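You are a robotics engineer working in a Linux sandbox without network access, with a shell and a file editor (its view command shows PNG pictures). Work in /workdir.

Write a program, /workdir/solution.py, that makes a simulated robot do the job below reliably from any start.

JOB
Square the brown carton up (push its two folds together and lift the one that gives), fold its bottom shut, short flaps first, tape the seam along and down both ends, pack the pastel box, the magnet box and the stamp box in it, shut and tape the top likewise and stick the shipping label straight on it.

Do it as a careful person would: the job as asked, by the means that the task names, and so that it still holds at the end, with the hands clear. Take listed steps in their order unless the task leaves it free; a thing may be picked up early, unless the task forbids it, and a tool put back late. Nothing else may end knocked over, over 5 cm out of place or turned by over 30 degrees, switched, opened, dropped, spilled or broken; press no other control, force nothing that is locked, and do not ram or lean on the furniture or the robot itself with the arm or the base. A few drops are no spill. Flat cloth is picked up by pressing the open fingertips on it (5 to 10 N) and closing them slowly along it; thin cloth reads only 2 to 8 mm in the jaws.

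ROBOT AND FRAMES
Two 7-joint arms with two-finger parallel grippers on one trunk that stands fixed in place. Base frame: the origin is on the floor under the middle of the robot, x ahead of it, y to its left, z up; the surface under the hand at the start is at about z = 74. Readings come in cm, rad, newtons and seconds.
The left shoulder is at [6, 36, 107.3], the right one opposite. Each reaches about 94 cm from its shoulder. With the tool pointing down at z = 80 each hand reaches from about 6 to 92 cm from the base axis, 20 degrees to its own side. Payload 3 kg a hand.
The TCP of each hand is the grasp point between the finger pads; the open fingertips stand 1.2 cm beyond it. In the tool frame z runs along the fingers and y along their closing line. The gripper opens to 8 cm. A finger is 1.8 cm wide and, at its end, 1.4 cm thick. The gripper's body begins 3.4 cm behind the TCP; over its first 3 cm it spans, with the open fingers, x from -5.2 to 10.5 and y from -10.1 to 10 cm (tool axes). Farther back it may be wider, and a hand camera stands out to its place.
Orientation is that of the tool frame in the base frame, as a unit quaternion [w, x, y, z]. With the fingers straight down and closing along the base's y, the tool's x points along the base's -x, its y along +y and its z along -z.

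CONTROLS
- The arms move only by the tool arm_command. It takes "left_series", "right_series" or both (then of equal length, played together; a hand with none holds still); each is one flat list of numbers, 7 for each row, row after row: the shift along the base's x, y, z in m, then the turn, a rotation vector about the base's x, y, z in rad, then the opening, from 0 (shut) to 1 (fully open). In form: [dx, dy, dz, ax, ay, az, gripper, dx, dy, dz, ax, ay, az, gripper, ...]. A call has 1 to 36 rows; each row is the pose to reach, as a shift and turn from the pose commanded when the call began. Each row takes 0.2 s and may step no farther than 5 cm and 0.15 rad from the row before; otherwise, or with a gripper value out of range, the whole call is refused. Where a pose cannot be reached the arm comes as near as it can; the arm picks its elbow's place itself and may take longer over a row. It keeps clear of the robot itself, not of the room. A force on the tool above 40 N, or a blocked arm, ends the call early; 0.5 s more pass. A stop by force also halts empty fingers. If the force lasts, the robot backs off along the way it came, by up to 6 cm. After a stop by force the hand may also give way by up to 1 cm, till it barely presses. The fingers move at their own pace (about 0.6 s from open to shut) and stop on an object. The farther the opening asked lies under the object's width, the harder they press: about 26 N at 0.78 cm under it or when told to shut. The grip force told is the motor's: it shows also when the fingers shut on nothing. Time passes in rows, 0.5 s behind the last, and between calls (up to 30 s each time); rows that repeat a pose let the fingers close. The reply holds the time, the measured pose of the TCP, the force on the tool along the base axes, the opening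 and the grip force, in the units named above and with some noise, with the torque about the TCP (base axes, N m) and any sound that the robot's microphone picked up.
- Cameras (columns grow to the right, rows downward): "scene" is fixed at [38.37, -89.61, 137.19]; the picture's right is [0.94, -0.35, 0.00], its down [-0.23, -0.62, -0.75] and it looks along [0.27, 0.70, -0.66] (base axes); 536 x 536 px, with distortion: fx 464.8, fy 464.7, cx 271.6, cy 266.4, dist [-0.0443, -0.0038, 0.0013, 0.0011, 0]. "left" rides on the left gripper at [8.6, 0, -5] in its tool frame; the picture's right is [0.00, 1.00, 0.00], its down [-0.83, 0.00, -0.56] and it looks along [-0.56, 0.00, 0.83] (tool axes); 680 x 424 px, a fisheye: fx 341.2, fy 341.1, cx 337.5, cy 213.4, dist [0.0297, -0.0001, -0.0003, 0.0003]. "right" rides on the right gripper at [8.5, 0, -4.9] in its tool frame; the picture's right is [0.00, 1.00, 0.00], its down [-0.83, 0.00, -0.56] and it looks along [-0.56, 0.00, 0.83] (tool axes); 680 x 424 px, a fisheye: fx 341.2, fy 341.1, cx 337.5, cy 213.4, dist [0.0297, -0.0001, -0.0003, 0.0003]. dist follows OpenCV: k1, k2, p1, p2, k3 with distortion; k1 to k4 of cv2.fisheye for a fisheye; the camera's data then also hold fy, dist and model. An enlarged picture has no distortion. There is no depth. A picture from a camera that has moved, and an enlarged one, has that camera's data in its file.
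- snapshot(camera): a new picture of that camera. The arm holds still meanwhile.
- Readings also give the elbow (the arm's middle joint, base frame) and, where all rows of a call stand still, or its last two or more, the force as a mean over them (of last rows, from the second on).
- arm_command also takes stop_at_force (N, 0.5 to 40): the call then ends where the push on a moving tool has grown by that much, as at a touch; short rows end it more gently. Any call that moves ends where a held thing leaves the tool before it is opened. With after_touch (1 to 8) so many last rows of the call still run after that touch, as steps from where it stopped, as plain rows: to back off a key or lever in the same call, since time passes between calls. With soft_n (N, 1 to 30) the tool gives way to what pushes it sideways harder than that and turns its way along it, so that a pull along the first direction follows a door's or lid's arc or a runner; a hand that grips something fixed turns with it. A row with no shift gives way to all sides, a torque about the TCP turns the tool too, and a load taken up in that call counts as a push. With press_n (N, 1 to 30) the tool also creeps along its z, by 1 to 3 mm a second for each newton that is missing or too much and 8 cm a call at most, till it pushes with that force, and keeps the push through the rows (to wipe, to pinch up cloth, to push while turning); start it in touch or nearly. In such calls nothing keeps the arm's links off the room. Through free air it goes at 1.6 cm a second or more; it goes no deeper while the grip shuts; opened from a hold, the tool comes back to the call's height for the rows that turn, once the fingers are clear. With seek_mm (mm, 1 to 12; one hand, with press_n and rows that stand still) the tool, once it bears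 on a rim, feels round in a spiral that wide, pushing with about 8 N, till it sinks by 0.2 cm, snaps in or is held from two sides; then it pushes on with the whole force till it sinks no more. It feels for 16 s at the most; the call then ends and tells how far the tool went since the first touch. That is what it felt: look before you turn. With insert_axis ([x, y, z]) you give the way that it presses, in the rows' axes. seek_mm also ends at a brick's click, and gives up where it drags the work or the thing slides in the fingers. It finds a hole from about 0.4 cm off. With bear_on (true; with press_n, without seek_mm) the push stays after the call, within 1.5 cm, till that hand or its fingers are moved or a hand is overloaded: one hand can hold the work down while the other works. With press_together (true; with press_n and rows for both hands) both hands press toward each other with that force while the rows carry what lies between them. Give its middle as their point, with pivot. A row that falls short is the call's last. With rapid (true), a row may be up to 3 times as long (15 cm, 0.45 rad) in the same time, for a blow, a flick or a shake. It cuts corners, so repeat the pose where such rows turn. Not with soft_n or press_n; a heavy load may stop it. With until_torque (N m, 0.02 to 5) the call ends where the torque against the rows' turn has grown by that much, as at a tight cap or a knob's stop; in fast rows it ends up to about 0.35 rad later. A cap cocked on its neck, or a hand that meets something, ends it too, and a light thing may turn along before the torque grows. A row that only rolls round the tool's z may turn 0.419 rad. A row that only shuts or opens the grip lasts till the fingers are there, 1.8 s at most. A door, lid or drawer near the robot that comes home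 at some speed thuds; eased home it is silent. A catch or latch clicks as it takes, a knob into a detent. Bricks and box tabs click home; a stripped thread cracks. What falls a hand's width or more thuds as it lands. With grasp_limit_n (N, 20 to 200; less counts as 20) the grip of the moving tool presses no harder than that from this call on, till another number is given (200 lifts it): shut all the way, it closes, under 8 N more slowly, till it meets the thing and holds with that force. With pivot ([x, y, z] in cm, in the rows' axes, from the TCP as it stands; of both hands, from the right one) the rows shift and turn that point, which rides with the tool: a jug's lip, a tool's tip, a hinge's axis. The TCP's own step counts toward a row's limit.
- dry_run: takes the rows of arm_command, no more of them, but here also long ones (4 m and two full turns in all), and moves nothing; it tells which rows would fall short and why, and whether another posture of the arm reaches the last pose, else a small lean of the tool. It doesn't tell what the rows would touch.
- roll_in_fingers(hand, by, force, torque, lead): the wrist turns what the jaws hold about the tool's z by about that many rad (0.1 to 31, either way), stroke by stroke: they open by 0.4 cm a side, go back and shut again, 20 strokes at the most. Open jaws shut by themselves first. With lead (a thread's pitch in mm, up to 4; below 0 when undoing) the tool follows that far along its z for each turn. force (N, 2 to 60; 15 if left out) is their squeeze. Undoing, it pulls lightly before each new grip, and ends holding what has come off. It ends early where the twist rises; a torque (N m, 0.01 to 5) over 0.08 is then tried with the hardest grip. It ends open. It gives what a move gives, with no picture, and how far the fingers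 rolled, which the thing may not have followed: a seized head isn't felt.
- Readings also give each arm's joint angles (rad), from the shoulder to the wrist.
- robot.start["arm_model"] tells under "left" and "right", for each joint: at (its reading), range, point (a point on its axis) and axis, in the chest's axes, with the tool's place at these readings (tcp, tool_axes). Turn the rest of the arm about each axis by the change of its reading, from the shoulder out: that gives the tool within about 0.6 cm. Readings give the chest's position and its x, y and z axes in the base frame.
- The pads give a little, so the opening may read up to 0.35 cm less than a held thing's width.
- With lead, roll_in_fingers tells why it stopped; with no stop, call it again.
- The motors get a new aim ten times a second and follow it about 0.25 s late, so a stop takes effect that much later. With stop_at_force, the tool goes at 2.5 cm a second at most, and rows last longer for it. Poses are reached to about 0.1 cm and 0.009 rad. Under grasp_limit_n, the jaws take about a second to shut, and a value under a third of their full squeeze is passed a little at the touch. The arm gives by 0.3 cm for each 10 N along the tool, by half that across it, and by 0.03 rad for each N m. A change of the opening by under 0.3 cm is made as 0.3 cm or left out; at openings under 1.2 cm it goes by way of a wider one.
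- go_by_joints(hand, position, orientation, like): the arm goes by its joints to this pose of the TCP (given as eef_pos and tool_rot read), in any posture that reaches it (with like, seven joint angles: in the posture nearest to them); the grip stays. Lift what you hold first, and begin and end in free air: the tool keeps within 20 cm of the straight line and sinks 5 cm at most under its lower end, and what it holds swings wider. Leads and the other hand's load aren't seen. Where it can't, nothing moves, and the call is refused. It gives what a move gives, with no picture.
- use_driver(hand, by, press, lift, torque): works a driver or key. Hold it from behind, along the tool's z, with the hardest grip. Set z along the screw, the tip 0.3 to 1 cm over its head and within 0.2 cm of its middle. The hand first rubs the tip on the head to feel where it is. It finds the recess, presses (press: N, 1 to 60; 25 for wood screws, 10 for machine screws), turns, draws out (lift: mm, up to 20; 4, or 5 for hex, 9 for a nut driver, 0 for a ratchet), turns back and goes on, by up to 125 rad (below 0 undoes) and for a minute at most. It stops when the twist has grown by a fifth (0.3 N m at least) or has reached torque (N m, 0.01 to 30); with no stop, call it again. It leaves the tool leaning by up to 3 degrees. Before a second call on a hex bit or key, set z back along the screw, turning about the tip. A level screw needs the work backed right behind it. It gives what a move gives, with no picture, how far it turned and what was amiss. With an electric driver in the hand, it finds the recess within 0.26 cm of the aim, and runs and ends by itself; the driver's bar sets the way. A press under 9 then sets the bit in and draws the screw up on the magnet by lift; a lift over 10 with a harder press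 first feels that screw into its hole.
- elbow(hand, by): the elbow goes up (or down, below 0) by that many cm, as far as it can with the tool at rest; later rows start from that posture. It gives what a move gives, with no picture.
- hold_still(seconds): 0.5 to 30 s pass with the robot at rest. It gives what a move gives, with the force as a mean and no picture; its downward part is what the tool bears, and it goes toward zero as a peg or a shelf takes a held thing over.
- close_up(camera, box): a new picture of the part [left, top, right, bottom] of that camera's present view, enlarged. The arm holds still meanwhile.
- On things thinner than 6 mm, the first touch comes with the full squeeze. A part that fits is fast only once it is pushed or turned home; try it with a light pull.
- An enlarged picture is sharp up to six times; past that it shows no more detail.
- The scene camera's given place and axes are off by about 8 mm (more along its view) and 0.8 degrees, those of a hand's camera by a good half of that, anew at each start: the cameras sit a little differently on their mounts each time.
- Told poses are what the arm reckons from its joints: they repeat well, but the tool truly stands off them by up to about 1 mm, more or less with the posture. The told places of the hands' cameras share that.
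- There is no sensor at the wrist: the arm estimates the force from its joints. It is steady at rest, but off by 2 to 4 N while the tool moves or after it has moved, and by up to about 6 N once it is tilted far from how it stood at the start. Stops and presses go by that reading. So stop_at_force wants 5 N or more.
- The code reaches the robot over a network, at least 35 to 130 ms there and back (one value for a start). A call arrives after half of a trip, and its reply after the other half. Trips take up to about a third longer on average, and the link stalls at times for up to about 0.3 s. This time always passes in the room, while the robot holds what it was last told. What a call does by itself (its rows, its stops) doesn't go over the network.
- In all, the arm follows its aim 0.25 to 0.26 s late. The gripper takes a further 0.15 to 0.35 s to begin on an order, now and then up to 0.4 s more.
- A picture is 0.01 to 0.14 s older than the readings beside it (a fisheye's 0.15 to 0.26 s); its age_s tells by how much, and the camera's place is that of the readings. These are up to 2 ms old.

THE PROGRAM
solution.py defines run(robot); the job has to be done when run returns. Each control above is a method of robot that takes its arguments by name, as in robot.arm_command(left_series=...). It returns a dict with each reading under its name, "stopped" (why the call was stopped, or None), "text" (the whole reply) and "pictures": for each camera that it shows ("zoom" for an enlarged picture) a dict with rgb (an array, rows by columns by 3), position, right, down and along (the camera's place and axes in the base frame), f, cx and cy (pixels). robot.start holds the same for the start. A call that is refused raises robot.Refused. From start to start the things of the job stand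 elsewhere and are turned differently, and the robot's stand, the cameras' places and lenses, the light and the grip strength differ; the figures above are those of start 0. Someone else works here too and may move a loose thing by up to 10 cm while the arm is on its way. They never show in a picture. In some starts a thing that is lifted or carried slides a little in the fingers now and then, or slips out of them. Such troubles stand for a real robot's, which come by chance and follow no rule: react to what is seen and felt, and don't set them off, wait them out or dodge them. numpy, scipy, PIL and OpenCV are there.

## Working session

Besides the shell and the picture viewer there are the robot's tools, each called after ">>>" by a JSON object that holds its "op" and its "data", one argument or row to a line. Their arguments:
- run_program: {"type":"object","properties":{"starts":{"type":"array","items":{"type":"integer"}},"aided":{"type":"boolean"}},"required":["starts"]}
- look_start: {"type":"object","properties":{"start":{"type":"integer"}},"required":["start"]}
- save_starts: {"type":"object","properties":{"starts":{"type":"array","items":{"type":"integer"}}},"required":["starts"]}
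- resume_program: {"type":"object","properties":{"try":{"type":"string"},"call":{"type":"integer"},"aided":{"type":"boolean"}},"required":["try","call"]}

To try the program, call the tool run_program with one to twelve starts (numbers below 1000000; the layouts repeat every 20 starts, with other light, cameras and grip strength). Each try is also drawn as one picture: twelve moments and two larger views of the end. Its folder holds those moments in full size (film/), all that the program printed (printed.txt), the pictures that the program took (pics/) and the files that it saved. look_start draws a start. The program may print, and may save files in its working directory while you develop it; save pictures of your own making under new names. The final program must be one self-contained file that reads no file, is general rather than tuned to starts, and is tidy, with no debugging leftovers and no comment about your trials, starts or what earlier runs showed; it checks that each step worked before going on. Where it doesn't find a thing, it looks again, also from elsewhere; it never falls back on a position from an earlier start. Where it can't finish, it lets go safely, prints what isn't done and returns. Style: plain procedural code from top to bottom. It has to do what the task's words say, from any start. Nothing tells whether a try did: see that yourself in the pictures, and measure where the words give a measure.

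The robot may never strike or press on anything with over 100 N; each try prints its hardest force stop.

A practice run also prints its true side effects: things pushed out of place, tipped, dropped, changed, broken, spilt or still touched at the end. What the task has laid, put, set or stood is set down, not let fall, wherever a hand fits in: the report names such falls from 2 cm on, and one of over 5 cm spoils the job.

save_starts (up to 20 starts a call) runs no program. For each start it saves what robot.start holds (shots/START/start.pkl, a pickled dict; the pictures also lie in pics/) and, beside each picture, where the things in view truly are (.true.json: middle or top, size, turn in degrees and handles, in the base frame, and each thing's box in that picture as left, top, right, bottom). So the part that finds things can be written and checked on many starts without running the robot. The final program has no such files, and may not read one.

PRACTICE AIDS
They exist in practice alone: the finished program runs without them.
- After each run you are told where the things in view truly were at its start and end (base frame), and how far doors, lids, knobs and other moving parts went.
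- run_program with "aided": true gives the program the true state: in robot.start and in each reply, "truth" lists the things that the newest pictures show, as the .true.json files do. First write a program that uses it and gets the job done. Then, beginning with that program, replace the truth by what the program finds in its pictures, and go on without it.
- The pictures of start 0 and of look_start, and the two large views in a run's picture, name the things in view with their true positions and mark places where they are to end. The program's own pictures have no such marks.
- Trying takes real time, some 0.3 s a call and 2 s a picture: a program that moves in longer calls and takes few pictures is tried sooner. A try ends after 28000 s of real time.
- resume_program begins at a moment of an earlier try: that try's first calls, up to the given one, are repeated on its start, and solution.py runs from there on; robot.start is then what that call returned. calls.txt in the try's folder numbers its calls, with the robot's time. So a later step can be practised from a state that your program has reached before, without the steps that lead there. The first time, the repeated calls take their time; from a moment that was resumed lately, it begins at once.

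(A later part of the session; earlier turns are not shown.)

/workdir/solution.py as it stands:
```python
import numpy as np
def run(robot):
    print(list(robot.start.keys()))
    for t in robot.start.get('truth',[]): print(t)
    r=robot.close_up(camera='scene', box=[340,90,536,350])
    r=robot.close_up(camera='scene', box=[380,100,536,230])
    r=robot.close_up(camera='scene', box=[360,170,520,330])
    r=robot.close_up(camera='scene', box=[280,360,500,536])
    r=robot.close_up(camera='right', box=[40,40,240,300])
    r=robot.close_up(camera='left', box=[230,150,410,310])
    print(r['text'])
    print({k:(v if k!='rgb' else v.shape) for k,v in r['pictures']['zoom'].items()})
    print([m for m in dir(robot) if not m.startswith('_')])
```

View /workdir/pics/m.png

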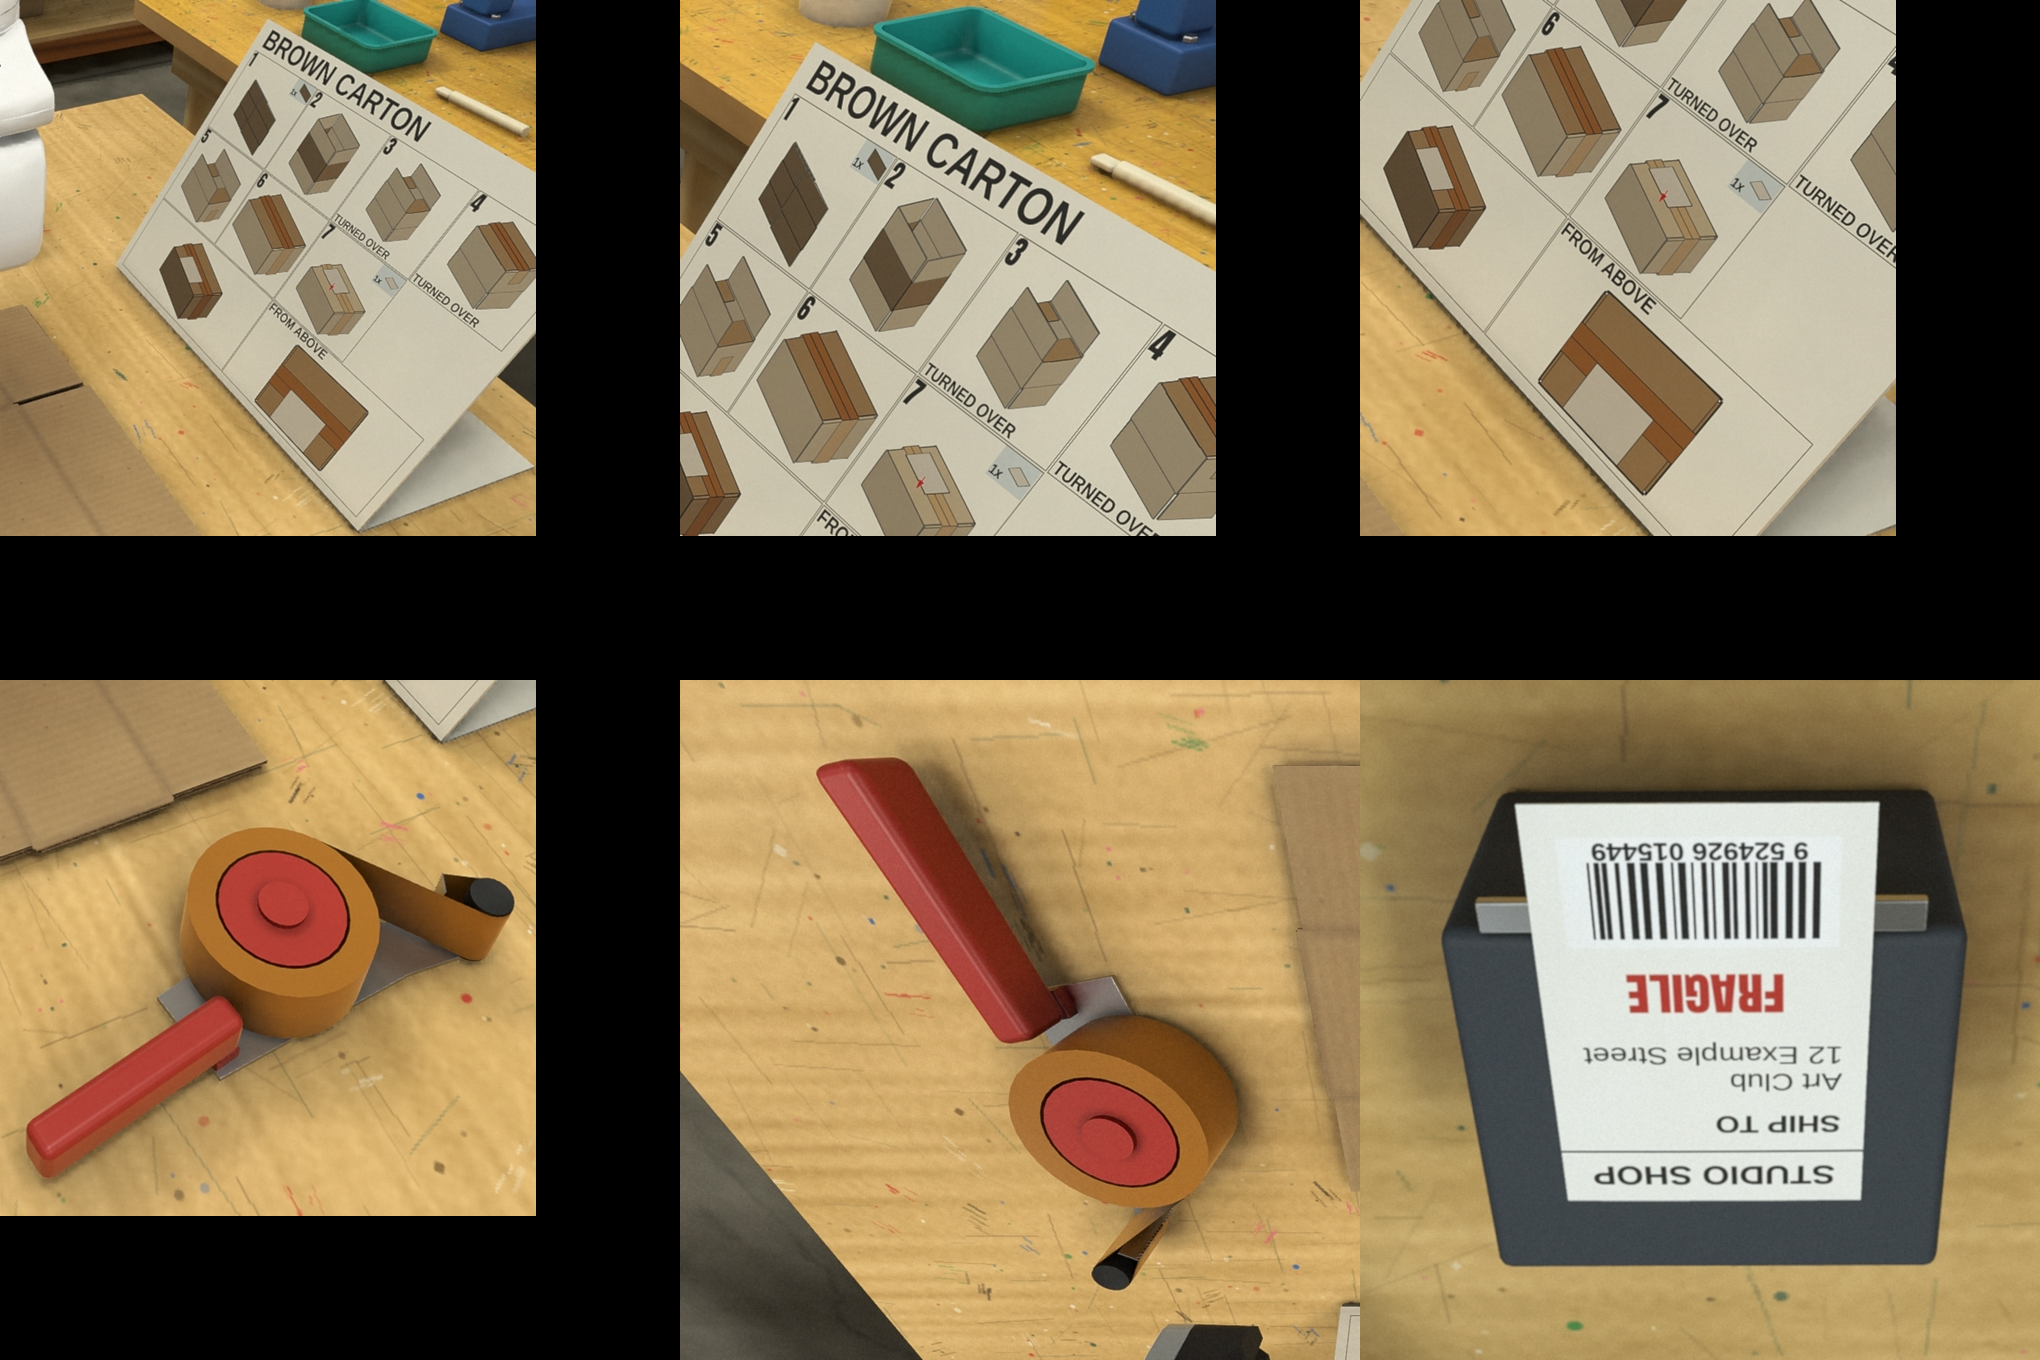

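```bash
mkdir -p /workdir/dev; cd /workdir/dev; cat > lib.py <<'EOF'
import numpy as np
import cv2
from scipy.spatial.transform import Rotation as Rot

S = {}
HANDS = ('left', 'right')
X, Y, Z = np.eye(3)
rad = np.radians
def V(*a): return np.array(a, float)
def unit(v): v = np.asarray(v, float); return v / np.linalg.norm(v)
def rot(axis, deg): return Rot.from_rotvec(unit(axis) * rad(deg)).as_matrix()
def quat_R(q): return Rot.from_quat([q[1], q[2], q[3], q[0]]).as_matrix()
def R_quat(R): q = Rot.from_matrix(R).as_quat(); return [q[3], q[0], q[1], q[2]]
def rotvec(R): return Rot.from_matrix(R).as_rotvec()
def frame(z, x):
    z = unit(z); x = unit(np.asarray(x, float) - z * np.dot(x, z))
    return np.column_stack([x, np.cross(z, x), z])
DOWN = frame(-Z, -X)
def down(yaw): return rot(Z, yaw) @ DOWN

def note(r):
    S['r'] = r
    return r
def pos(h): return V(*S['r'][h + '_eef_pos'])
def ori(h): return quat_R(S['r'][h + '_tool_rot'])
def force(h): return V(*S['r'][h + '_contact_force'])
def width(h): return S['r'][h + '_gripper_width']
def joints(h): return V(*S['r'][h + '_joint angles'])
def init(robot, grips=None):
    S['robot'] = robot
    note(robot.start)
    S['cmd'] = {h: (pos(h), ori(h)) for h in HANDS}
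    S['grip'] = {h: (0.0 if S['r'][h + '_grasp_force'] > 5 else min(8.0, width(h))) for h in HANDS}
    if grips: S['grip'].update(grips)

def P(h): return S['cmd'][h][0].copy()
def O(h): return S['cmd'][h][1].copy()

def expand(ways, step, turn):
    """ways: {hand: [(p, R, grip)...]} of equal length -> rows of poses."""
    out = {h: [] for h in ways}
    last = {h: (P(h), O(h), S['grip'][h]) for h in ways}
    for i in range(len(next(iter(ways.values())))):
        n = 1
        goal = {}
        for h in ways:
            w = tuple(ways[h][i]) + (None,) * 3
            goal[h] = tuple(last[h][k] if w[k] is None else w[k] for k in range(3))
            n = max(n, int(np.ceil(np.linalg.norm(goal[h][0] - last[h][0]) / step - 1e-6)),
                    int(np.ceil(np.linalg.norm(rotvec(goal[h][1] @ last[h][1].T)) / turn - 1e-6)))
        for h in ways:
            p0, R0, g0 = last[h]; p1, R1, g1 = goal[h]
            a = rotvec(R1 @ R0.T)
            for k in range(1, n + 1):
                t = k / n
                out[h].append((p0 + (p1 - p0) * t, Rot.from_rotvec(a * t).as_matrix() @ R0, g1))
            last[h] = goal[h]
    return out

def series(h, rows):
    p0, R0 = S['cmd'][h]
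    return [float(v) for p, R, g in rows for v in (*((p - p0) / 100), *rotvec(R @ R0.T), min(1.0, max(0.0, g / 8.0)))]

def move(left=None, right=None, step=4.0, turn=0.14, **kw):
    ways = {h: w for h, w in (('left', left), ('right', right)) if w}
    rows = expand(ways, step, turn)
    n = len(next(iter(rows.values())))
    for i in range(0, n, 36):
        part = {h: rows[h][i:i + 36] for h in rows}
        r = note(S['robot'].arm_command(**{h + '_series': series(h, part[h]) for h in part}, **kw))
        for h in part:
            S['grip'][h] = part[h][-1][2]
            S['cmd'][h] = part[h][-1][:2]
            off = np.linalg.norm(pos(h) - P(h))
            if r['stopped'] or 'press_n' in kw or 'soft_n' in kw or off > 2.0:
                S['cmd'][h] = (pos(h), ori(h))
        if S.get('verbose'): print(brief())
        if r['stopped']:
            break
    return r

def go(h, *ways, **kw): return move(**{h: list(ways)}, **kw)
def grip(h, g, **kw): return go(h, (None, None, g), **kw)
def brief():
    r = S['r']
    s = f"t={r['clock']:.1f} "
    for h in HANDS:
        s += f"{h[0].upper()} p={np.round(pos(h),1).tolist()} e={np.round(pos(h)-P(h),1).tolist()} F={np.round(force(h),1).tolist()} w={width(h):.2f} "
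    extra = [l for l in r['text'].split('\n') if not l.startswith(('clock', 'left_', 'right_', 'chest'))]
    return s + (f" STOP {r['stopped']}" if r['stopped'] else '') + ' ' + ' | '.join(extra)[:400]
def snap(cam):
    r = note(S['robot'].snapshot(camera=cam)); return r['pictures'][cam]
def zoom(cam, box):
    r = note(S['robot'].close_up(camera=cam, box=[int(b) for b in box])); return r['pictures']['zoom']
CAM_P = V(8.6, 0, -5); CAM_R = np.column_stack([V(0, 1, 0), unit(V(-0.8277, 0, -0.5611)), unit(V(-0.5611, 0, 0.8277))])
def look_pose(eye, target, up):
    """Tool pose that puts the hand camera at eye, looking at target, picture's up along up."""
    a = unit(V(*target) - V(*eye)); d = -unit(V(*up) - a * np.dot(up, a))
    R = np.column_stack([np.cross(d, a), d, a]) @ CAM_R.T
    return V(*eye) - R @ CAM_P, R
def truth(r=None):
    return {t['name'].replace('brown carton ', ''): t for t in (r or S['r']).get('truth', [])}
EOF
cat > mk.sh <<'EOF'
#!/bin/bash
cd /workdir/dev; cat lib.py "$@" > ../solution.py; python3 -m py_compile ../solution.py
EOF
chmod +x mk.sh
cat > mont.py <<'EOF'
import sys,glob
from PIL import Image, ImageDraw
# usage: mont.py cols width files...
cols=int(sys.argv[1]); w=int(sys.argv[2]); fs=sys.argv[3:]
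ims=[Image.open(f).convert('RGB') for f in fs]
ims=[im.resize((w,int(im.size[1]*w/im.size[0])),Image.LANCZOS) for im in ims]
rows=[ims[i:i+cols] for i in range(0,len(ims),cols)]
H=[max(i.size[1] for i in r) for r in rows]
W=Image.new('RGB',(cols*w,sum(H)))
y=0;k=0
for r,h in zip(rows,H):
    for j,im in enumerate(r):
        W.paste(im,(j*w,y)); ImageDraw.Draw(W).text((j*w+3,y+3),fs[k].split('/')[-1][:-4],fill=(0,255,255)); k+=1
    y+=h
W.save('/workdir/pics/m.png'); print(W.size)
EOF
cat > e1.py <<'EOF'
def run(robot):
    init(robot); S['verbose']=True
    r=go('right',look_pose((62,-38,106),(88,-38,86),-X*0+(-Z)*0+V(-1,0,-0.2)))
    print(r['text']); print(list(r.keys()), list(r['pictures'].keys()))
    zoom('right',[150,30,530,330])
    go('right',(V(56,-41,103),DOWN))
    go('right',look_pose((61,-62,102),(61,-62,76),-X))
    zoom('right',[137,13,537,413])
    go('right',look_pose((72,-60,93),(72,-60,76),-X))
    zoom('right',[237,113,437,313])
    go('right',look_pose((68,-45,90),(72,-60,77),-X))
    zoom('right',[237,113,437,313])
    print(truth().get('red tape gun'))
    go('right',(V(56,-41,103),DOWN))
    go('right',look_pose((32,-34,86),(52,-34,75),-Z))
    zoom('right',[137,13,537,413])
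    zoom('scene',[170,130,330,290])
EOF
./mk.sh e1.py
```

```text
(no output)
```

>>> {"op": "run_program", "data": {
  "starts": [0]
}}

```text
start 0: the program ran to its end; ended at 16 s after 13 calls; force stops 0; side effects: none; picture: runs/003_start0/film.png
truly, at the start (base frame, cm): brown carton middle [61.0, -26.5, 74.2], turned -90.0 degrees; pastel box middle [48.6, -7.0, 75.3], turned 79.0 degrees; brown carton inside top [56.6, -26.5, 81.8], turned -90.0 degrees; magnet box middle [56.2, 10.5, 75.6], turned -86.0 degrees; stamp box middle [58.4, -8.4, 75.8], turned 36.0 degrees; shipping label middle [72.0, 2.5, 81.5], turned -90.0 degrees; label feeder middle [74.6, 2.5, 77.7], turned -90.0 degrees; brown carton back bottom flap middle [52.1, -41.5, 75.1], turned to 0.0 degrees (shut 90.0, open 0.0); brown carton back wall middle [61.0, -41.5, 75.1], turned to 178.0 degrees (shut 90.0, open 0.0); brown carton right bottom flap middle [52.5, -45.0, 74.4], turned to -0.0 degrees (shut 90.0, open 0.0); brown carton right wall middle [61.0, -45.0, 74.4], turned to 2.0 degrees (shut 90.0, open 0.0); brown carton back top flap middle [69.9, -41.5, 75.1], turned to 0.0 degrees (shut 90.0, open 0.0); brown carton right top flap middle [69.5, -45.0, 74.4], turned to -0.0 degrees (shut 90.0, open 0.0); brown carton front bottom flap middle [52.1, -26.5, 74.2], turned to 0.0 degrees (shut 90.0, open 0.0); brown carton left bottom flap middle [52.5, -23.0, 74.8], turned to 0.0 degrees (shut 90.0, open 0.0); brown carton left wall middle [61.0, -23.0, 74.8], turned to 2.0 degrees (shut 90.0, open 0.0)
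truly, at the end (base frame, cm): brown carton middle [61.0, -26.5, 74.2], turned -90.0 degrees; pastel box middle [48.6, -7.0, 75.3], turned 79.0 degrees; brown carton inside top [56.6, -26.5, 81.8], turned -90.0 degrees; magnet box middle [56.2, 10.5, 75.6], turned -86.0 degrees; stamp box middle [58.4, -8.4, 75.8], turned 36.0 degrees; shipping label middle [72.0, 2.5, 81.5], turned -90.0 degrees; brown carton back bottom flap middle [52.1, -41.5, 75.1], turned to 0.0 degrees (shut 90.0, open 0.0); brown carton front bottom flap middle [52.1, -26.5, 74.2], turned to 0.0 degrees (shut 90.0, open 0.0); brown carton left bottom flap middle [52.5, -23.0, 74.8], turned to 0.0 degrees (shut 90.0, open 0.0); brown carton right bottom flap middle [52.5, -45.0, 74.4], turned to -0.0 degrees (shut 90.0, open 0.0); brown carton back wall middle [61.0, -41.5, 75.1], turned to 178.0 degrees (shut 90.0, open 0.0); brown carton left wall middle [61.0, -23.0, 74.8], turned to 2.0 degrees (shut 90.0, open 0.0); brown carton right wall middle [61.0, -45.0, 74.4], turned to 2.0 degrees (shut 90.0, open 0.0); label feeder middle [74.6, 2.5, 77.7], turned -90.0 degrees; brown carton back top flap middle [69.9, -41.5, 75.1], turned to 0.0 degrees (shut 90.0, open 0.0); brown carton front top flap middle [69.9, -26.5, 74.2], turned to 0.0 degrees (shut 90.0, open 0.0)
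truly, parts that move: brown carton back bottom flap turns from 90 (shut) to 0 (open) degrees: 0 at the start, 0 to 0 on the way, 0 at the end; brown carton back wall turns from 90 (shut) to 0 (open) degrees: 178 at the start, 178 to 178 on the way, 178 at the end; brown carton right bottom flap turns from 90 (shut) to 0 (open) degrees: -0 at the start, -0 to -0 on the way, -0 at the end; brown carton right wall turns from 90 (shut) to 0 (open) degrees: 2 at the start, 2 to 2 on the way, 2 at the end; brown carton back top flap turns from 90 (shut) to 0 (open) degrees: 0 at the start, 0 to 0 on the way, 0 at the end; brown carton right top flap turns from 90 (shut) to 0 (open) degrees: -0 at the start, -0 to -0 on the way, -0 at the end; brown carton front bottom flap turns from 90 (shut) to 0 (open) degrees: 0 at the start, 0 to 0 on the way, 0 at the end; brown carton left bottom flap turns from 90 (shut) to 0 (open) degrees: 0 at the start, 0 to 0 on the way, 0 at the end
, -0.27, -0.1]
left_gripper_width: 8.0
left_grasp_force: 0.1
left_joint angles: [0.447, 0.377, 0.077, 1.731, -0.033, 1.033, 0.536]
left_elbow: [23.12, 27.11, 133.59]
right_eef_pos: [71.65, -37.94, 103.94]
right_tool_rot: [0.157, -0.001, 0.988, 0.0]
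right_contact_force: [-2.0, -0.1, -0.4]
right_wrist_torque: [0.04, -0.12, -0.05]
right_gripper_width: 8.0
right_grasp_force: 0.0
right_joint angles: [-0.084, 0.216, 0.054, 1.97, -0.002, 0.639, -0.033]
right_elbow: [20.81, -36.81, 136.4]
right joints allow a turn about the tool's z of: [2.094, -4.189]
chest position: [-0.04, 0.02, 107.3]
chest axes: [[1.0, 0.0, 0.0002], [0.0, 1.0, -0.0001], [-0.0002, 0.0001, 1.0]]
['stopped', 'text', 'clock', 'left_eef_pos', 'left_tool_rot', 'left_contact_force', 'left_wrist_torque', 'left_gripper_width', 'left_grasp_force', 'left_joint angles', 'left_elbow', 'right_eef_pos', 'right_tool_rot', 'right_contact_force', 'right_wrist_torque', 'right_gripper_width', 'right_grasp_force', 'right_joint angles', 'right_elbow', "right joints allow a turn about the tool's z of", 'chest position', 'chest axes', 'pictures'] []
t=3.3 L p=[62.9, 3.9, 100.4] e=[0.0, 0.0, -0.0] F=[0.2, 0.9, -0.2] w=8.00 R p=[56.0, -41.0, 103.0] e=[0.0, 0.0, 0.0] F=[-1.0, 0.6, -0.1] w=8.00  right joints allow a turn about the tool's z of: [2.094, -3.491]
t=5.4 L p=[62.9, 3.9, 100.4] e=[0.0, -0.0, 0.0] F=[0.5, 2.6, -0.6] w=8.00 R p=[65.3, -62.1, 93.0] e=[-0.0, -0.1, -0.1] F=[-1.2, 0.4, 1.6] w=8.00  right joints allow a turn about the tool's z of: [2.618, -3.491]
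t=6.5 L p=[62.9, 3.9, 100.4] e=[0.0, 0.0, 0.0] F=[-0.3, 2.0, 1.7] w=8.00 R p=[69.6, -61.2, 89.4] e=[0.0, 0.0, 0.0] F=[-2.4, 3.3, 2.6] w=8.00  right hand out of reach, approached as far as the arm can: row 2 (row 2: the arm is stretched; short by 1.6 cm and 0.0 rad) | right joints allow a turn about the tool's z of: [2.443, -3.316]
t=8.7 L p=[62.8, 3.9, 100.4] e=[0.0, 0.0, 0.0] F=[-1.5, 2.0, 0.8] w=8.00 R p=[73.9, -51.0, 84.8] e=[-0.1, 0.0, -0.0] F=[-4.5, 3.1, -0.1] w=8.00  right joints allow a turn about the tool's z of: [2.094, -4.014]
None
t=10.9 L p=[62.8, 3.8, 100.4] e=[-0.0, -0.0, 0.0] F=[0.0, 2.9, 0.4] w=8.00 R p=[55.9, -41.0, 103.0] e=[-0.1, 0.0, 0.0] F=[-0.4, -0.2, 0.3] w=8.00  right joints allow a turn about the tool's z of: [2.094, -3.491]
t=15.3 L p=[62.9, 3.8, 100.4] e=[0.1, -0.1, 0.0] F=[-0.9, 1.5, 0.2] w=8.00 R p=[41.8, -34.1, 85.5] e=[-0.1, -0.1, 0.0] F=[1.0, -0.9, -0.5] w=8.00  right joints allow a turn about the tool's z of: [4.712, -2.793]
```

```bash
cd /workdir; python3 dev/mont.py 3 660 runs/003_start0/pics/*zoom.png
```

```text
(1980, 1320)
```

View /workdir/pics/m.png

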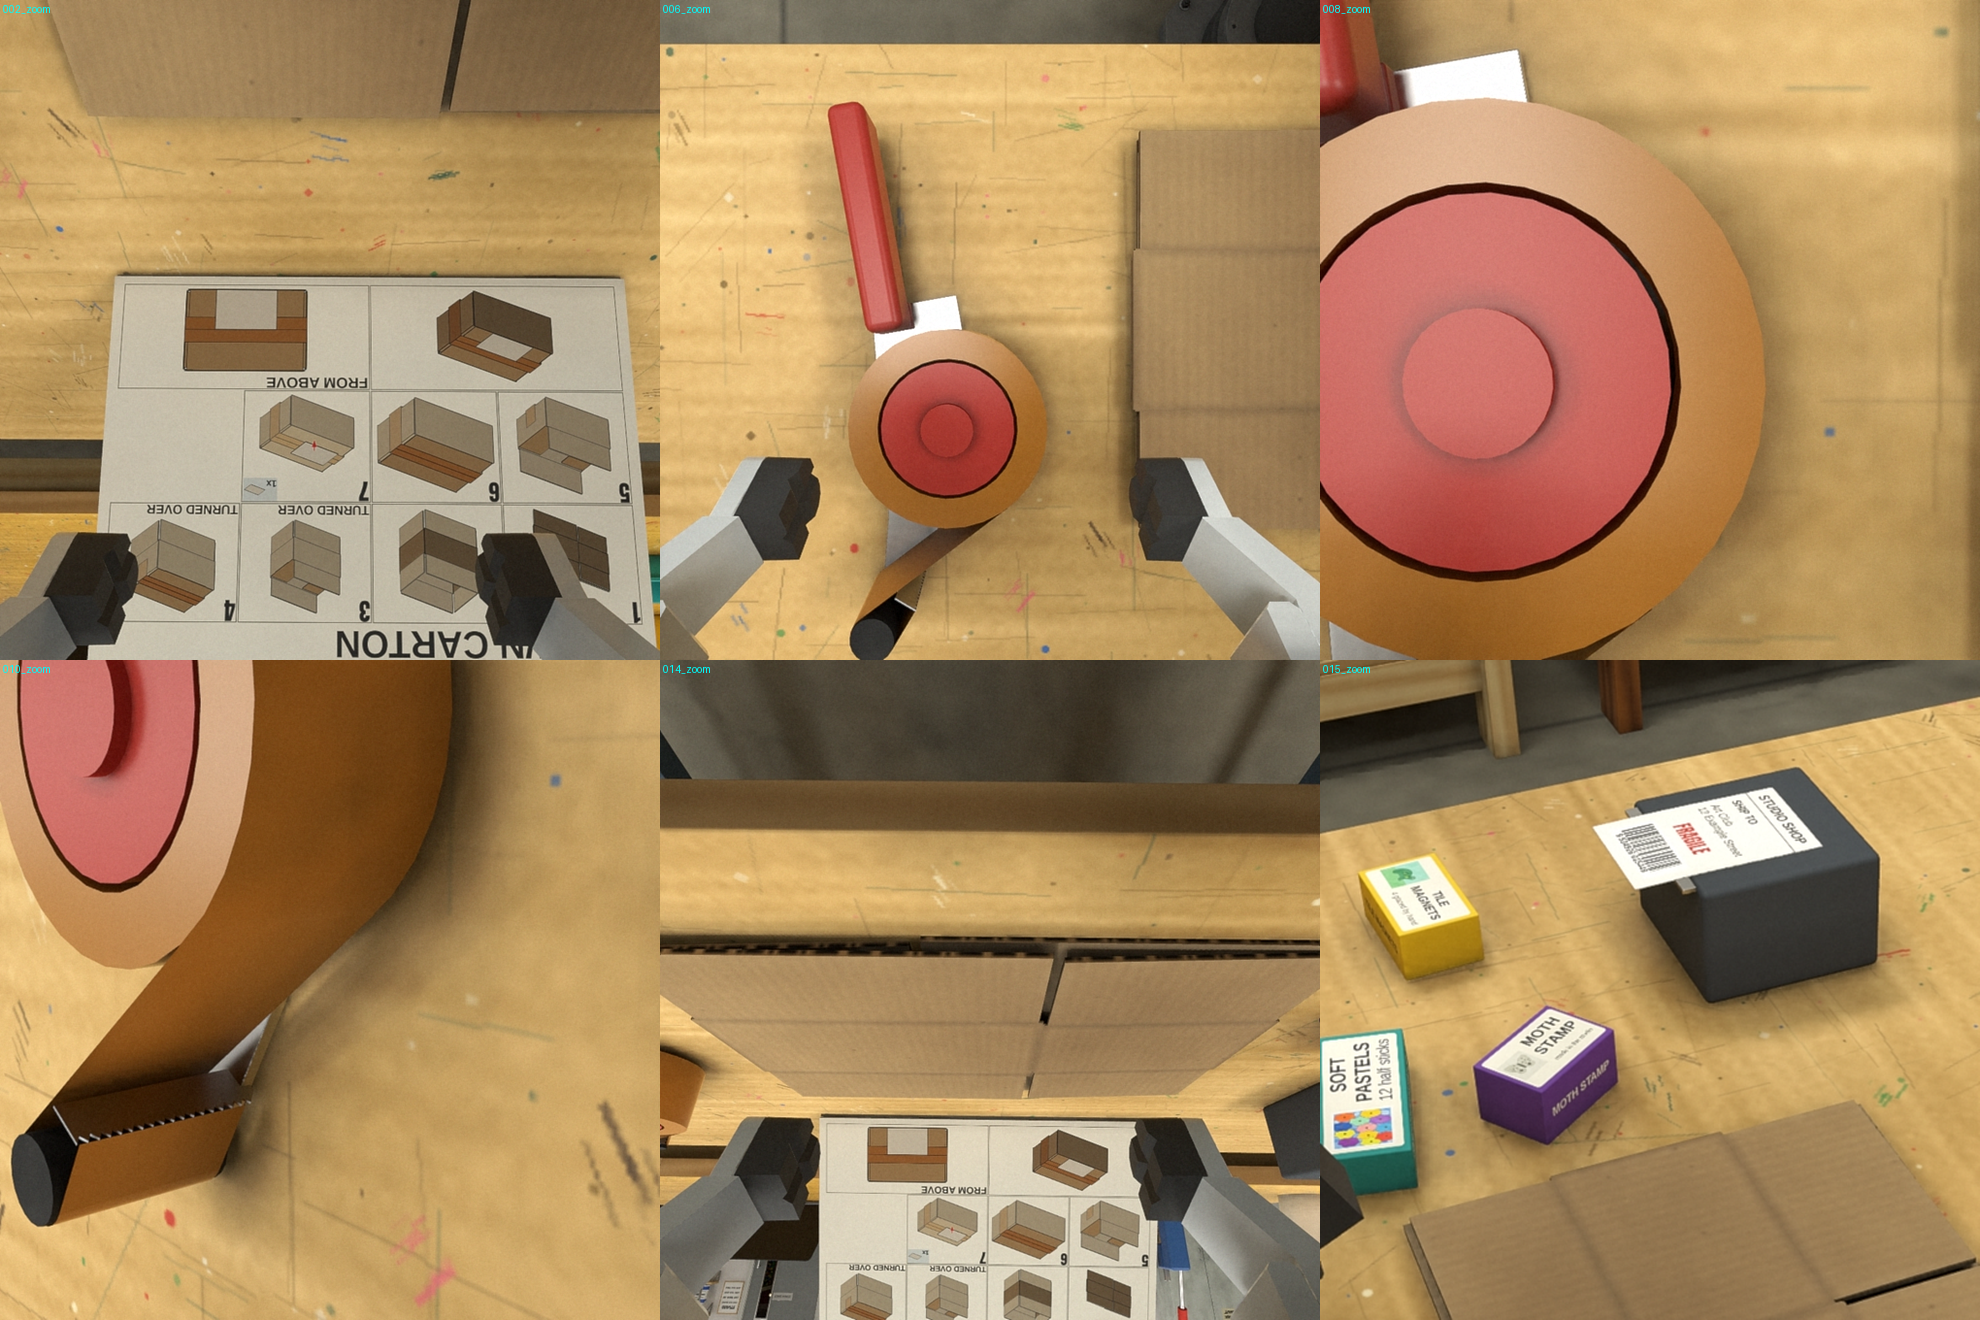

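```bash
cd /workdir/dev; cat >> lib.py <<'EOF'
def tr(tag=''):
    T = truth(); s = tag + ' '
    if 'brown carton' in T:
        c = T['brown carton']; s += f"C{c['centre']} yaw{c['yaw']} tilt{c['tilt']} "
    for k in sorted(T, key=lambda k: k.split()[1:] + k.split()[:1]):
        if 'now' in T[k]: s += ''.join(w[0] for w in k.split()) + f"={T[k]['now']:.0f} "
    print(s)
def st(h): return f"{h[0].upper()}{np.round(pos(h),1).tolist()} F{np.round(force(h),1).tolist()}" + (f" STOP:{S['r']['stopped']}" if S['r']['stopped'] else '')
EOF
cat > e2.py <<'EOF'
def run(robot):
    init(robot)
    RL=rot(X,-12)@down(-90); RR=rot(X,12)@down(90)
    move(left=[(V(61,-12,90),RL,5),(V(61,-13,75.5),RL,5)], right=[(V(61,-55,95),RR,5),(V(61,-55,75.5),RR,5)])
    print(st('left'),st('right')); tr()
    go('left',(V(61,-14.4,75.5),)); tr()
    r=go('right',(V(61,-52,75.5),),stop_at_force=8); print(r['text']); tr()
    p0=pos('right')
    for a in [5,10,15,20,30,45,60]:
        go('right',(p0+V(0,15*(1-np.cos(rad(a))),15*np.sin(rad(a))),),step=1.0)
        tr(f"{a} {st('left')} {st('right')}")
    snap('scene'); tr()
EOF
./mk.sh e2.py
```

```text
(no output)
```

>>> {"op": "run_program", "data": {
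  "starts": [0],
  "aided": true
}}

```text
start 0: the program ran to its end; ended at 15 s after 11 calls; force stops 1, the hardest at 44 N; side effects: none; picture: runs/004_start0/film.png
truly, at the start (base frame, cm): brown carton middle [61.0, -26.5, 74.2], turned -90.0 degrees; pastel box middle [48.6, -7.0, 75.3], turned 79.0 degrees; brown carton inside top [56.6, -26.5, 81.8], turned -90.0 degrees; magnet box middle [56.2, 10.5, 75.6], turned -86.0 degrees; stamp box middle [58.4, -8.4, 75.8], turned 36.0 degrees; shipping label middle [72.0, 2.5, 81.5], turned -90.0 degrees; label feeder middle [74.6, 2.5, 77.7], turned -90.0 degrees; brown carton back bottom flap middle [52.1, -41.5, 75.1], turned to 0.0 degrees (shut 90.0, open 0.0); brown carton back wall middle [61.0, -41.5, 75.1], turned to 178.0 degrees (shut 90.0, open 0.0); brown carton right bottom flap middle [52.5, -45.0, 74.4], turned to -0.0 degrees (shut 90.0, open 0.0); brown carton right wall middle [61.0, -45.0, 74.4], turned to 2.0 degrees (shut 90.0, open 0.0); brown carton back top flap middle [69.9, -41.5, 75.1], turned to 0.0 degrees (shut 90.0, open 0.0); brown carton right top flap middle [69.5, -45.0, 74.4], turned to -0.0 degrees (shut 90.0, open 0.0); brown carton front bottom flap middle [52.1, -26.5, 74.2], turned to 0.0 degrees (shut 90.0, open 0.0); brown carton left bottom flap middle [52.5, -23.0, 74.8], turned to 0.0 degrees (shut 90.0, open 0.0); brown carton left wall middle [61.0, -23.0, 74.8], turned to 2.0 degrees (shut 90.0, open 0.0)
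truly, at the end (base frame, cm): brown carton middle [61.0, -26.5, 74.2], turned -90.0 degrees; pastel box middle [48.6, -7.0, 75.3], turned 79.0 degrees; brown carton inside top [56.6, -26.5, 81.8], turned -90.0 degrees; magnet box middle [56.2, 10.5, 75.6], turned -86.0 degrees; stamp box middle [59.2, -8.4, 76.3], turned 1.0 degrees; shipping label middle [72.0, 2.5, 81.5], turned -90.0 degrees; brown carton left wall middle [61.0, -23.0, 74.8], turned to 2.0 degrees (shut 90.0, open 0.0); brown carton left top flap middle [69.5, -23.0, 74.8], turned to 0.0 degrees (shut 90.0, open 0.0); brown carton left bottom flap middle [52.5, -23.0, 74.8], turned to 0.0 degrees (shut 90.0, open 0.0); brown carton front top flap middle [69.9, -26.5, 74.2], turned to 0.0 degrees (shut 90.0, open 0.0); brown carton right wall middle [61.0, -45.0, 74.4], turned to 2.0 degrees (shut 90.0, open 0.0); brown carton back wall middle [61.0, -41.5, 75.1], turned to 178.0 degrees (shut 90.0, open 0.0); brown carton front bottom flap middle [52.1, -26.5, 74.2], turned to 0.0 degrees (shut 90.0, open 0.0); brown carton right bottom flap middle [52.5, -45.0, 74.4], turned to -0.0 degrees (shut 90.0, open 0.0); brown carton right top flap middle [69.5, -45.0, 74.4], turned to -0.0 degrees (shut 90.0, open 0.0); brown carton back bottom flap middle [52.1, -41.5, 75.1], turned to 0.0 degrees (shut 90.0, open 0.0)
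truly, parts that move: brown carton back bottom flap turns from 90 (shut) to 0 (open) degrees: 0 at the start, 0 to 0 on the way, 0 at the end; brown carton back wall turns from 90 (shut) to 0 (open) degrees: 178 at the start, 178 to 178 on the way, 178 at the end; brown carton right bottom flap turns from 90 (shut) to 0 (open) degrees: -0 at the start, -0 to -0 on the way, -0 at the end; brown carton right wall turns from 90 (shut) to 0 (open) degrees: 2 at the start, 2 to 2 on the way, 2 at the end; brown carton back top flap turns from 90 (shut) to 0 (open) degrees: 0 at the start, 0 to 0 on the way, 0 at the end; brown carton right top flap turns from 90 (shut) to 0 (open) degrees: -0 at the start, -0 to -0 on the way, -0 at the end; brown carton front bottom flap turns from 90 (shut) to 0 (open) degrees: 0 at the start, 0 to 0 on the way, 0 at the end; brown carton left bottom flap turns from 90 (shut) to 0 (open) degrees: 0 at the start, 0 to 0 on the way, 0 at the end
 tilt0 fbf=0 lbf=0 rbf=-0 ftf=0 ltf=0 rtf=-0 bw=178 lw=2 rw=2 
clock: 6.6
left_eef_pos: [61.7, -15.08, 78.62]
left_tool_rot: [0.081, 0.702, 0.703, -0.081]
left_contact_force: [-3.1, 1.7, 0.7]
left_wrist_torque: [-0.27, -0.77, 0.02]
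left_gripper_width: 5.01
left_grasp_force: 0.1
left_joint angles: [0.435, 1.005, 0.367, 1.382, -0.199, 0.66, -0.803]
left_elbow: [32.71, 20.29, 117.7]
right_eef_pos: [61.01, -54.23, 76.45]
right_tool_rot: [-0.07, 0.705, -0.703, -0.069]
right_contact_force: [-1.2, 2.7, 4.4]
right_wrist_torque: [-0.78, -0.01, 0.08]
right_gripper_width: 5.01
right_grasp_force: 0.1
right_joint angles: [-0.358, 0.641, 0.014, 2.012, 0.326, 0.579, -2.201]
right_elbow: [29.92, -44.81, 127.68]
right joints allow a turn about the tool's z of: [4.712, -2.269]
chest position: [-0.03, 0.0, 107.31]
chest axes: [[1.0, 0.0, 0.0001], [0.0, 1.0, 0.0], [-0.0001, 0.0, 1.0]]
stops so far: 1, the hardest at 44 N
stopped in row 1 (right hand): the force on the tool changed by as much as was asked; the commanded pose now lies on the row's line, as far along as the tool got
 C[61.0, -26.5, 74.2] yaw-90.0 tilt0 fbf=0 lbf=0 rbf=-0 ftf=0 ltf=0 rtf=-0 bw=178 lw=2 rw=2 
5 L[61.7, -15.1, 78.6] F[-3.0, 1.8, 0.7] R[61.0, -54.1, 77.4] F[-0.4, 0.7, -1.2] C[61.0, -26.5, 74.2] yaw-90.0 tilt0 fbf=0 lbf=0 rbf=-0 ftf=0 ltf=0 rtf=-0 bw=178 lw=2 rw=2 
10 L[61.7, -15.1, 78.6] F[-3.1, 1.7, 0.8] R[61.0, -53.9, 78.8] F[-0.4, -0.9, -2.1] C[61.0, -26.5, 74.2] yaw-90.0 tilt0 fbf=0 lbf=0 rbf=-0 ftf=0 ltf=0 rtf=-0 bw=178 lw=2 rw=2 
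15 L[61.7, -15.1, 78.6] F[-2.9, 1.6, 1.2] R[61.0, -53.6, 80.1] F[-0.5, 0.0, 0.8] C[61.0, -26.5, 74.2] yaw-90.0 tilt0 fbf=0 lbf=0 rbf=-0 ftf=0 ltf=0 rtf=-0 bw=178 lw=2 rw=2 
20 L[61.7, -15.1, 78.6] F[-3.0, 1.2, 1.1] R[61.0, -53.3, 81.3] F[-0.8, 0.7, -1.6] C[61.0, -26.5, 74.2] yaw-90.0 tilt0 fbf=0 lbf=0 rbf=-0 ftf=0 ltf=0 rtf=-0 bw=178 lw=2 rw=2 
30 L[61.7, -15.1, 78.6] F[-2.4, 2.2, 0.4] R[61.0, -52.1, 83.7] F[0.3, -0.3, -0.9] C[61.0, -26.5, 74.2] yaw-90.0 tilt0 fbf=0 lbf=0 rbf=-0 ftf=0 ltf=0 rtf=-0 bw=178 lw=2 rw=2 
45 L[61.7, -15.1, 78.6] F[-2.6, 2.5, 0.3] R[60.9, -49.8, 86.8] F[-1.4, -1.7, -0.4] C[61.0, -26.5, 74.2] yaw-90.0 tilt0 bbf=0 fbf=0 lbf=0 rbf=-0 ftf=0 ltf=0 rtf=-0 bw=178 lw=2 rw=2 
60 L[61.7, -15.1, 78.6] F[-2.7, 2.5, 0.3] R[61.0, -46.6, 89.2] F[-1.2, -2.6, -0.4] C[61.0, -26.5, 74.2] yaw-90.0 tilt0 bbf=0 fbf=0 lbf=0 rbf=-0 ftf=0 ltf=0 rtf=-0 bw=178 lw=2 rw=2 
 C[61.0, -26.5, 74.2] yaw-90.0 tilt0 bbf=0 fbf=0 lbf=0 rbf=-0 ftf=0 ltf=0 rtf=-0 bw=178 lw=2 rw=2
```

```bash
cd /workdir/dev; cat > e3.py <<'EOF'
def run(robot):
    init(robot)
    go('right',(V(50,-22,105),DOWN))
    R=frame(V(0.3,-1,-0.3),Z)
    p,R=look_pose((50,18,112),(50,-22,112),-Z)
    r=note(robot.go_by_joints(hand='left',position=list(p),orientation=R_quat(R))); S['cmd']['left']=(p,R)
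    print(brief())
    zoom('left',[187,63,487,363])
    go('right',(V(50,-22,105),down(90),0))
    zoom('left',[187,63,487,363])
    go('right',(V(50,-22,105),down(0),0))
    go('right',(V(50,-14,112),frame(Y,Z),4))
    print(brief())
    zoom('left',[187,63,487,363])
EOF
./mk.sh e3.py
```

```text
(no output)
```

>>> {"op": "run_program", "data": {
  "starts": [0]
}}

```text
start 0: the program ran to its end; ended at 15 s after 8 calls; force stops 0; side effects: none; picture: runs/005_start0/film.png
truly, at the start (base frame, cm): brown carton middle [61.0, -26.5, 74.2], turned -90.0 degrees; pastel box middle [48.6, -7.0, 75.3], turned 79.0 degrees; brown carton inside top [56.6, -26.5, 81.8], turned -90.0 degrees; magnet box middle [56.2, 10.5, 75.6], turned -86.0 degrees; stamp box middle [58.4, -8.4, 75.8], turned 36.0 degrees; shipping label middle [72.0, 2.5, 81.5], turned -90.0 degrees; label feeder middle [74.6, 2.5, 77.7], turned -90.0 degrees; brown carton back bottom flap middle [52.1, -41.5, 75.1], turned to 0.0 degrees (shut 90.0, open 0.0); brown carton back wall middle [61.0, -41.5, 75.1], turned to 178.0 degrees (shut 90.0, open 0.0); brown carton right bottom flap middle [52.5, -45.0, 74.4], turned to -0.0 degrees (shut 90.0, open 0.0); brown carton right wall middle [61.0, -45.0, 74.4], turned to 2.0 degrees (shut 90.0, open 0.0); brown carton back top flap middle [69.9, -41.5, 75.1], turned to 0.0 degrees (shut 90.0, open 0.0); brown carton right top flap middle [69.5, -45.0, 74.4], turned to -0.0 degrees (shut 90.0, open 0.0); brown carton front bottom flap middle [52.1, -26.5, 74.2], turned to 0.0 degrees (shut 90.0, open 0.0); brown carton left bottom flap middle [52.5, -23.0, 74.8], turned to 0.0 degrees (shut 90.0, open 0.0); brown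 carton left wall middle [61.0, -23.0, 74.8], turned to 2.0 degrees (shut 90.0, open 0.0)
truly, at the end (base frame, cm): brown carton middle [61.0, -26.5, 74.2], turned -90.0 degrees; pastel box middle [48.6, -7.0, 75.3], turned 79.0 degrees; brown carton inside top [56.6, -26.5, 81.8], turned -90.0 degrees; magnet box middle [56.2, 10.5, 75.6], turned -86.0 degrees; stamp box middle [58.4, -8.4, 75.8], turned 36.0 degrees; shipping label middle [72.0, 2.5, 81.5], turned -90.0 degrees; brown carton left bottom flap middle [52.5, -23.0, 74.8], turned to 0.0 degrees (shut 90.0, open 0.0); brown carton left wall middle [61.0, -23.0, 74.8], turned to 2.0 degrees (shut 90.0, open 0.0); brown carton front bottom flap middle [52.1, -26.5, 74.2], turned to 0.0 degrees (shut 90.0, open 0.0); brown carton left top flap middle [69.5, -23.0, 74.8], turned to 0.0 degrees (shut 90.0, open 0.0); brown carton front top flap middle [69.9, -26.5, 74.2], turned to 0.0 degrees (shut 90.0, open 0.0)
truly, parts that move: brown carton back bottom flap turns from 90 (shut) to 0 (open) degrees: 0 at the start, 0 to 0 on the way, 0 at the end; brown carton back wall turns from 90 (shut) to 0 (open) degrees: 178 at the start, 178 to 178 on the way, 178 at the end; brown carton right bottom flap turns from 90 (shut) to 0 (open) degrees: -0 at the start, -0 to -0 on the way, -0 at the end; brown carton right wall turns from 90 (shut) to 0 (open) degrees: 2 at the start, 2 to 2 on the way, 2 at the end; brown carton back top flap turns from 90 (shut) to 0 (open) degrees: 0 at the start, 0 to 0 on the way, 0 at the end; brown carton right top flap turns from 90 (shut) to 0 (open) degrees: -0 at the start, -0 to -0 on the way, -0 at the end; brown carton front bottom flap turns from 90 (shut) to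 0 (open) degrees: 0 at the start, 0 to 0 on the way, 0 at the end; brown carton left bottom flap turns from 90 (shut) to 0 (open) degrees: 0 at the start, 0 to 0 on the way, 0 at the end
t=5.2 L p=[50.0, 9.0, 116.3] e=[-0.0, -0.1, -0.0] F=[-2.9, 3.6, 0.8] w=8.00 R p=[50.0, -22.0, 105.0] e=[-0.0, -0.0, 0.0] F=[-1.5, 0.5, -0.1] w=8.00  
t=14.9 L p=[50.0, 9.0, 116.3] e=[0.0, -0.0, -0.0] F=[-2.6, 3.5, 1.9] w=8.00 R p=[50.0, -14.0, 112.0] e=[0.0, 0.0, -0.0] F=[1.0, 1.9, -3.5] w=4.00  right joints allow a turn about the tool's z of: [1.222, -4.363]
```

```bash
cd /workdir; cat > dev/ov.py <<'EOF'
import json,glob,numpy as np,cv2
fs=sorted(glob.glob('runs/005_start0/pics/*zoom.png'))
poses=[((50,-22,105),np.array([[-1,0,0],[0,1,0],[0,0,-1]]).T,'xz'),((50,-22,105),np.array([[0,-1,0],[-1,0,0],[0,0,-1]]).T,'yz'),((50,-14,112),np.array([[0,0,1],[1,0,0],[0,1,0]]).T,'xy')]
out=[]
for f,(p,R,pl) in zip(fs,poses):
    im=cv2.imread(f); c=json.load(open(f[:-4]+'.json'))
    def pr(q):
        d=np.array(p)+R@np.array(q)-np.array(c['position'])
        z=d@c['along']; return (int(round(c['cx']+c['f']*(d@c['right'])/z)),int(round(c['cy']+c['f']*(d@c['down'])/z)))
    for a in range(-12,13,2):
        for b in range(-16 if pl!='xy' else -12,3 if pl!='xy' else 13,2):
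            q={'xz':(a,0,b),'yz':(0,a,b),'xy':(a,b,-4)}[pl]
            cv2.circle(im,pr(q),2 if (a or b) else 4,(0,0,255) if (a%10==0 or b%10==0) else (255,0,0),-1)
    out.append(im)
cv2.imwrite('pics/m.png',np.hstack(out))
EOF
python3 dev/ov.py
```

```text
(no output)
```

View /workdir/pics/m.png

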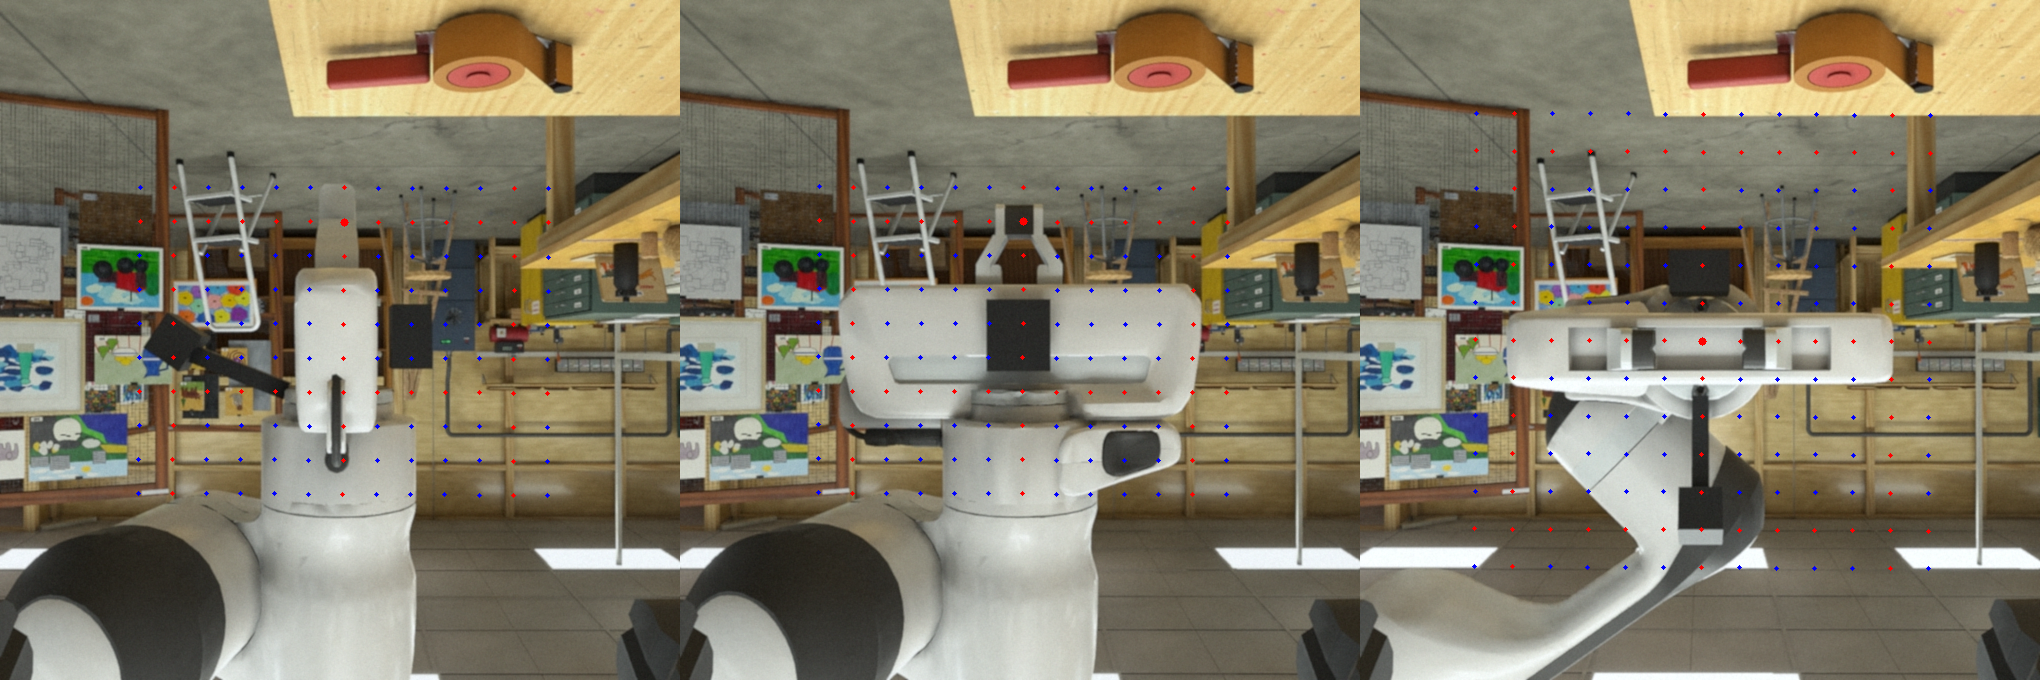

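```bash
cd /workdir/dev; cat > e4.py <<'EOF'
import pickle
def run(robot):
    init(robot)
    R=rot(Y,17)@DOWN
    move(left=[(V(45,12,118),R)], right=[(V(45,-42,118),R)],step=4.9)
    out={'left':snap('left')}; out['tl']=truth()
    out['right']=snap('right'); out['tr']=truth()
    pickle.dump(out,open('survey.pkl','wb'))
EOF
./mk.sh e4.py
```

```text
(no output)
```

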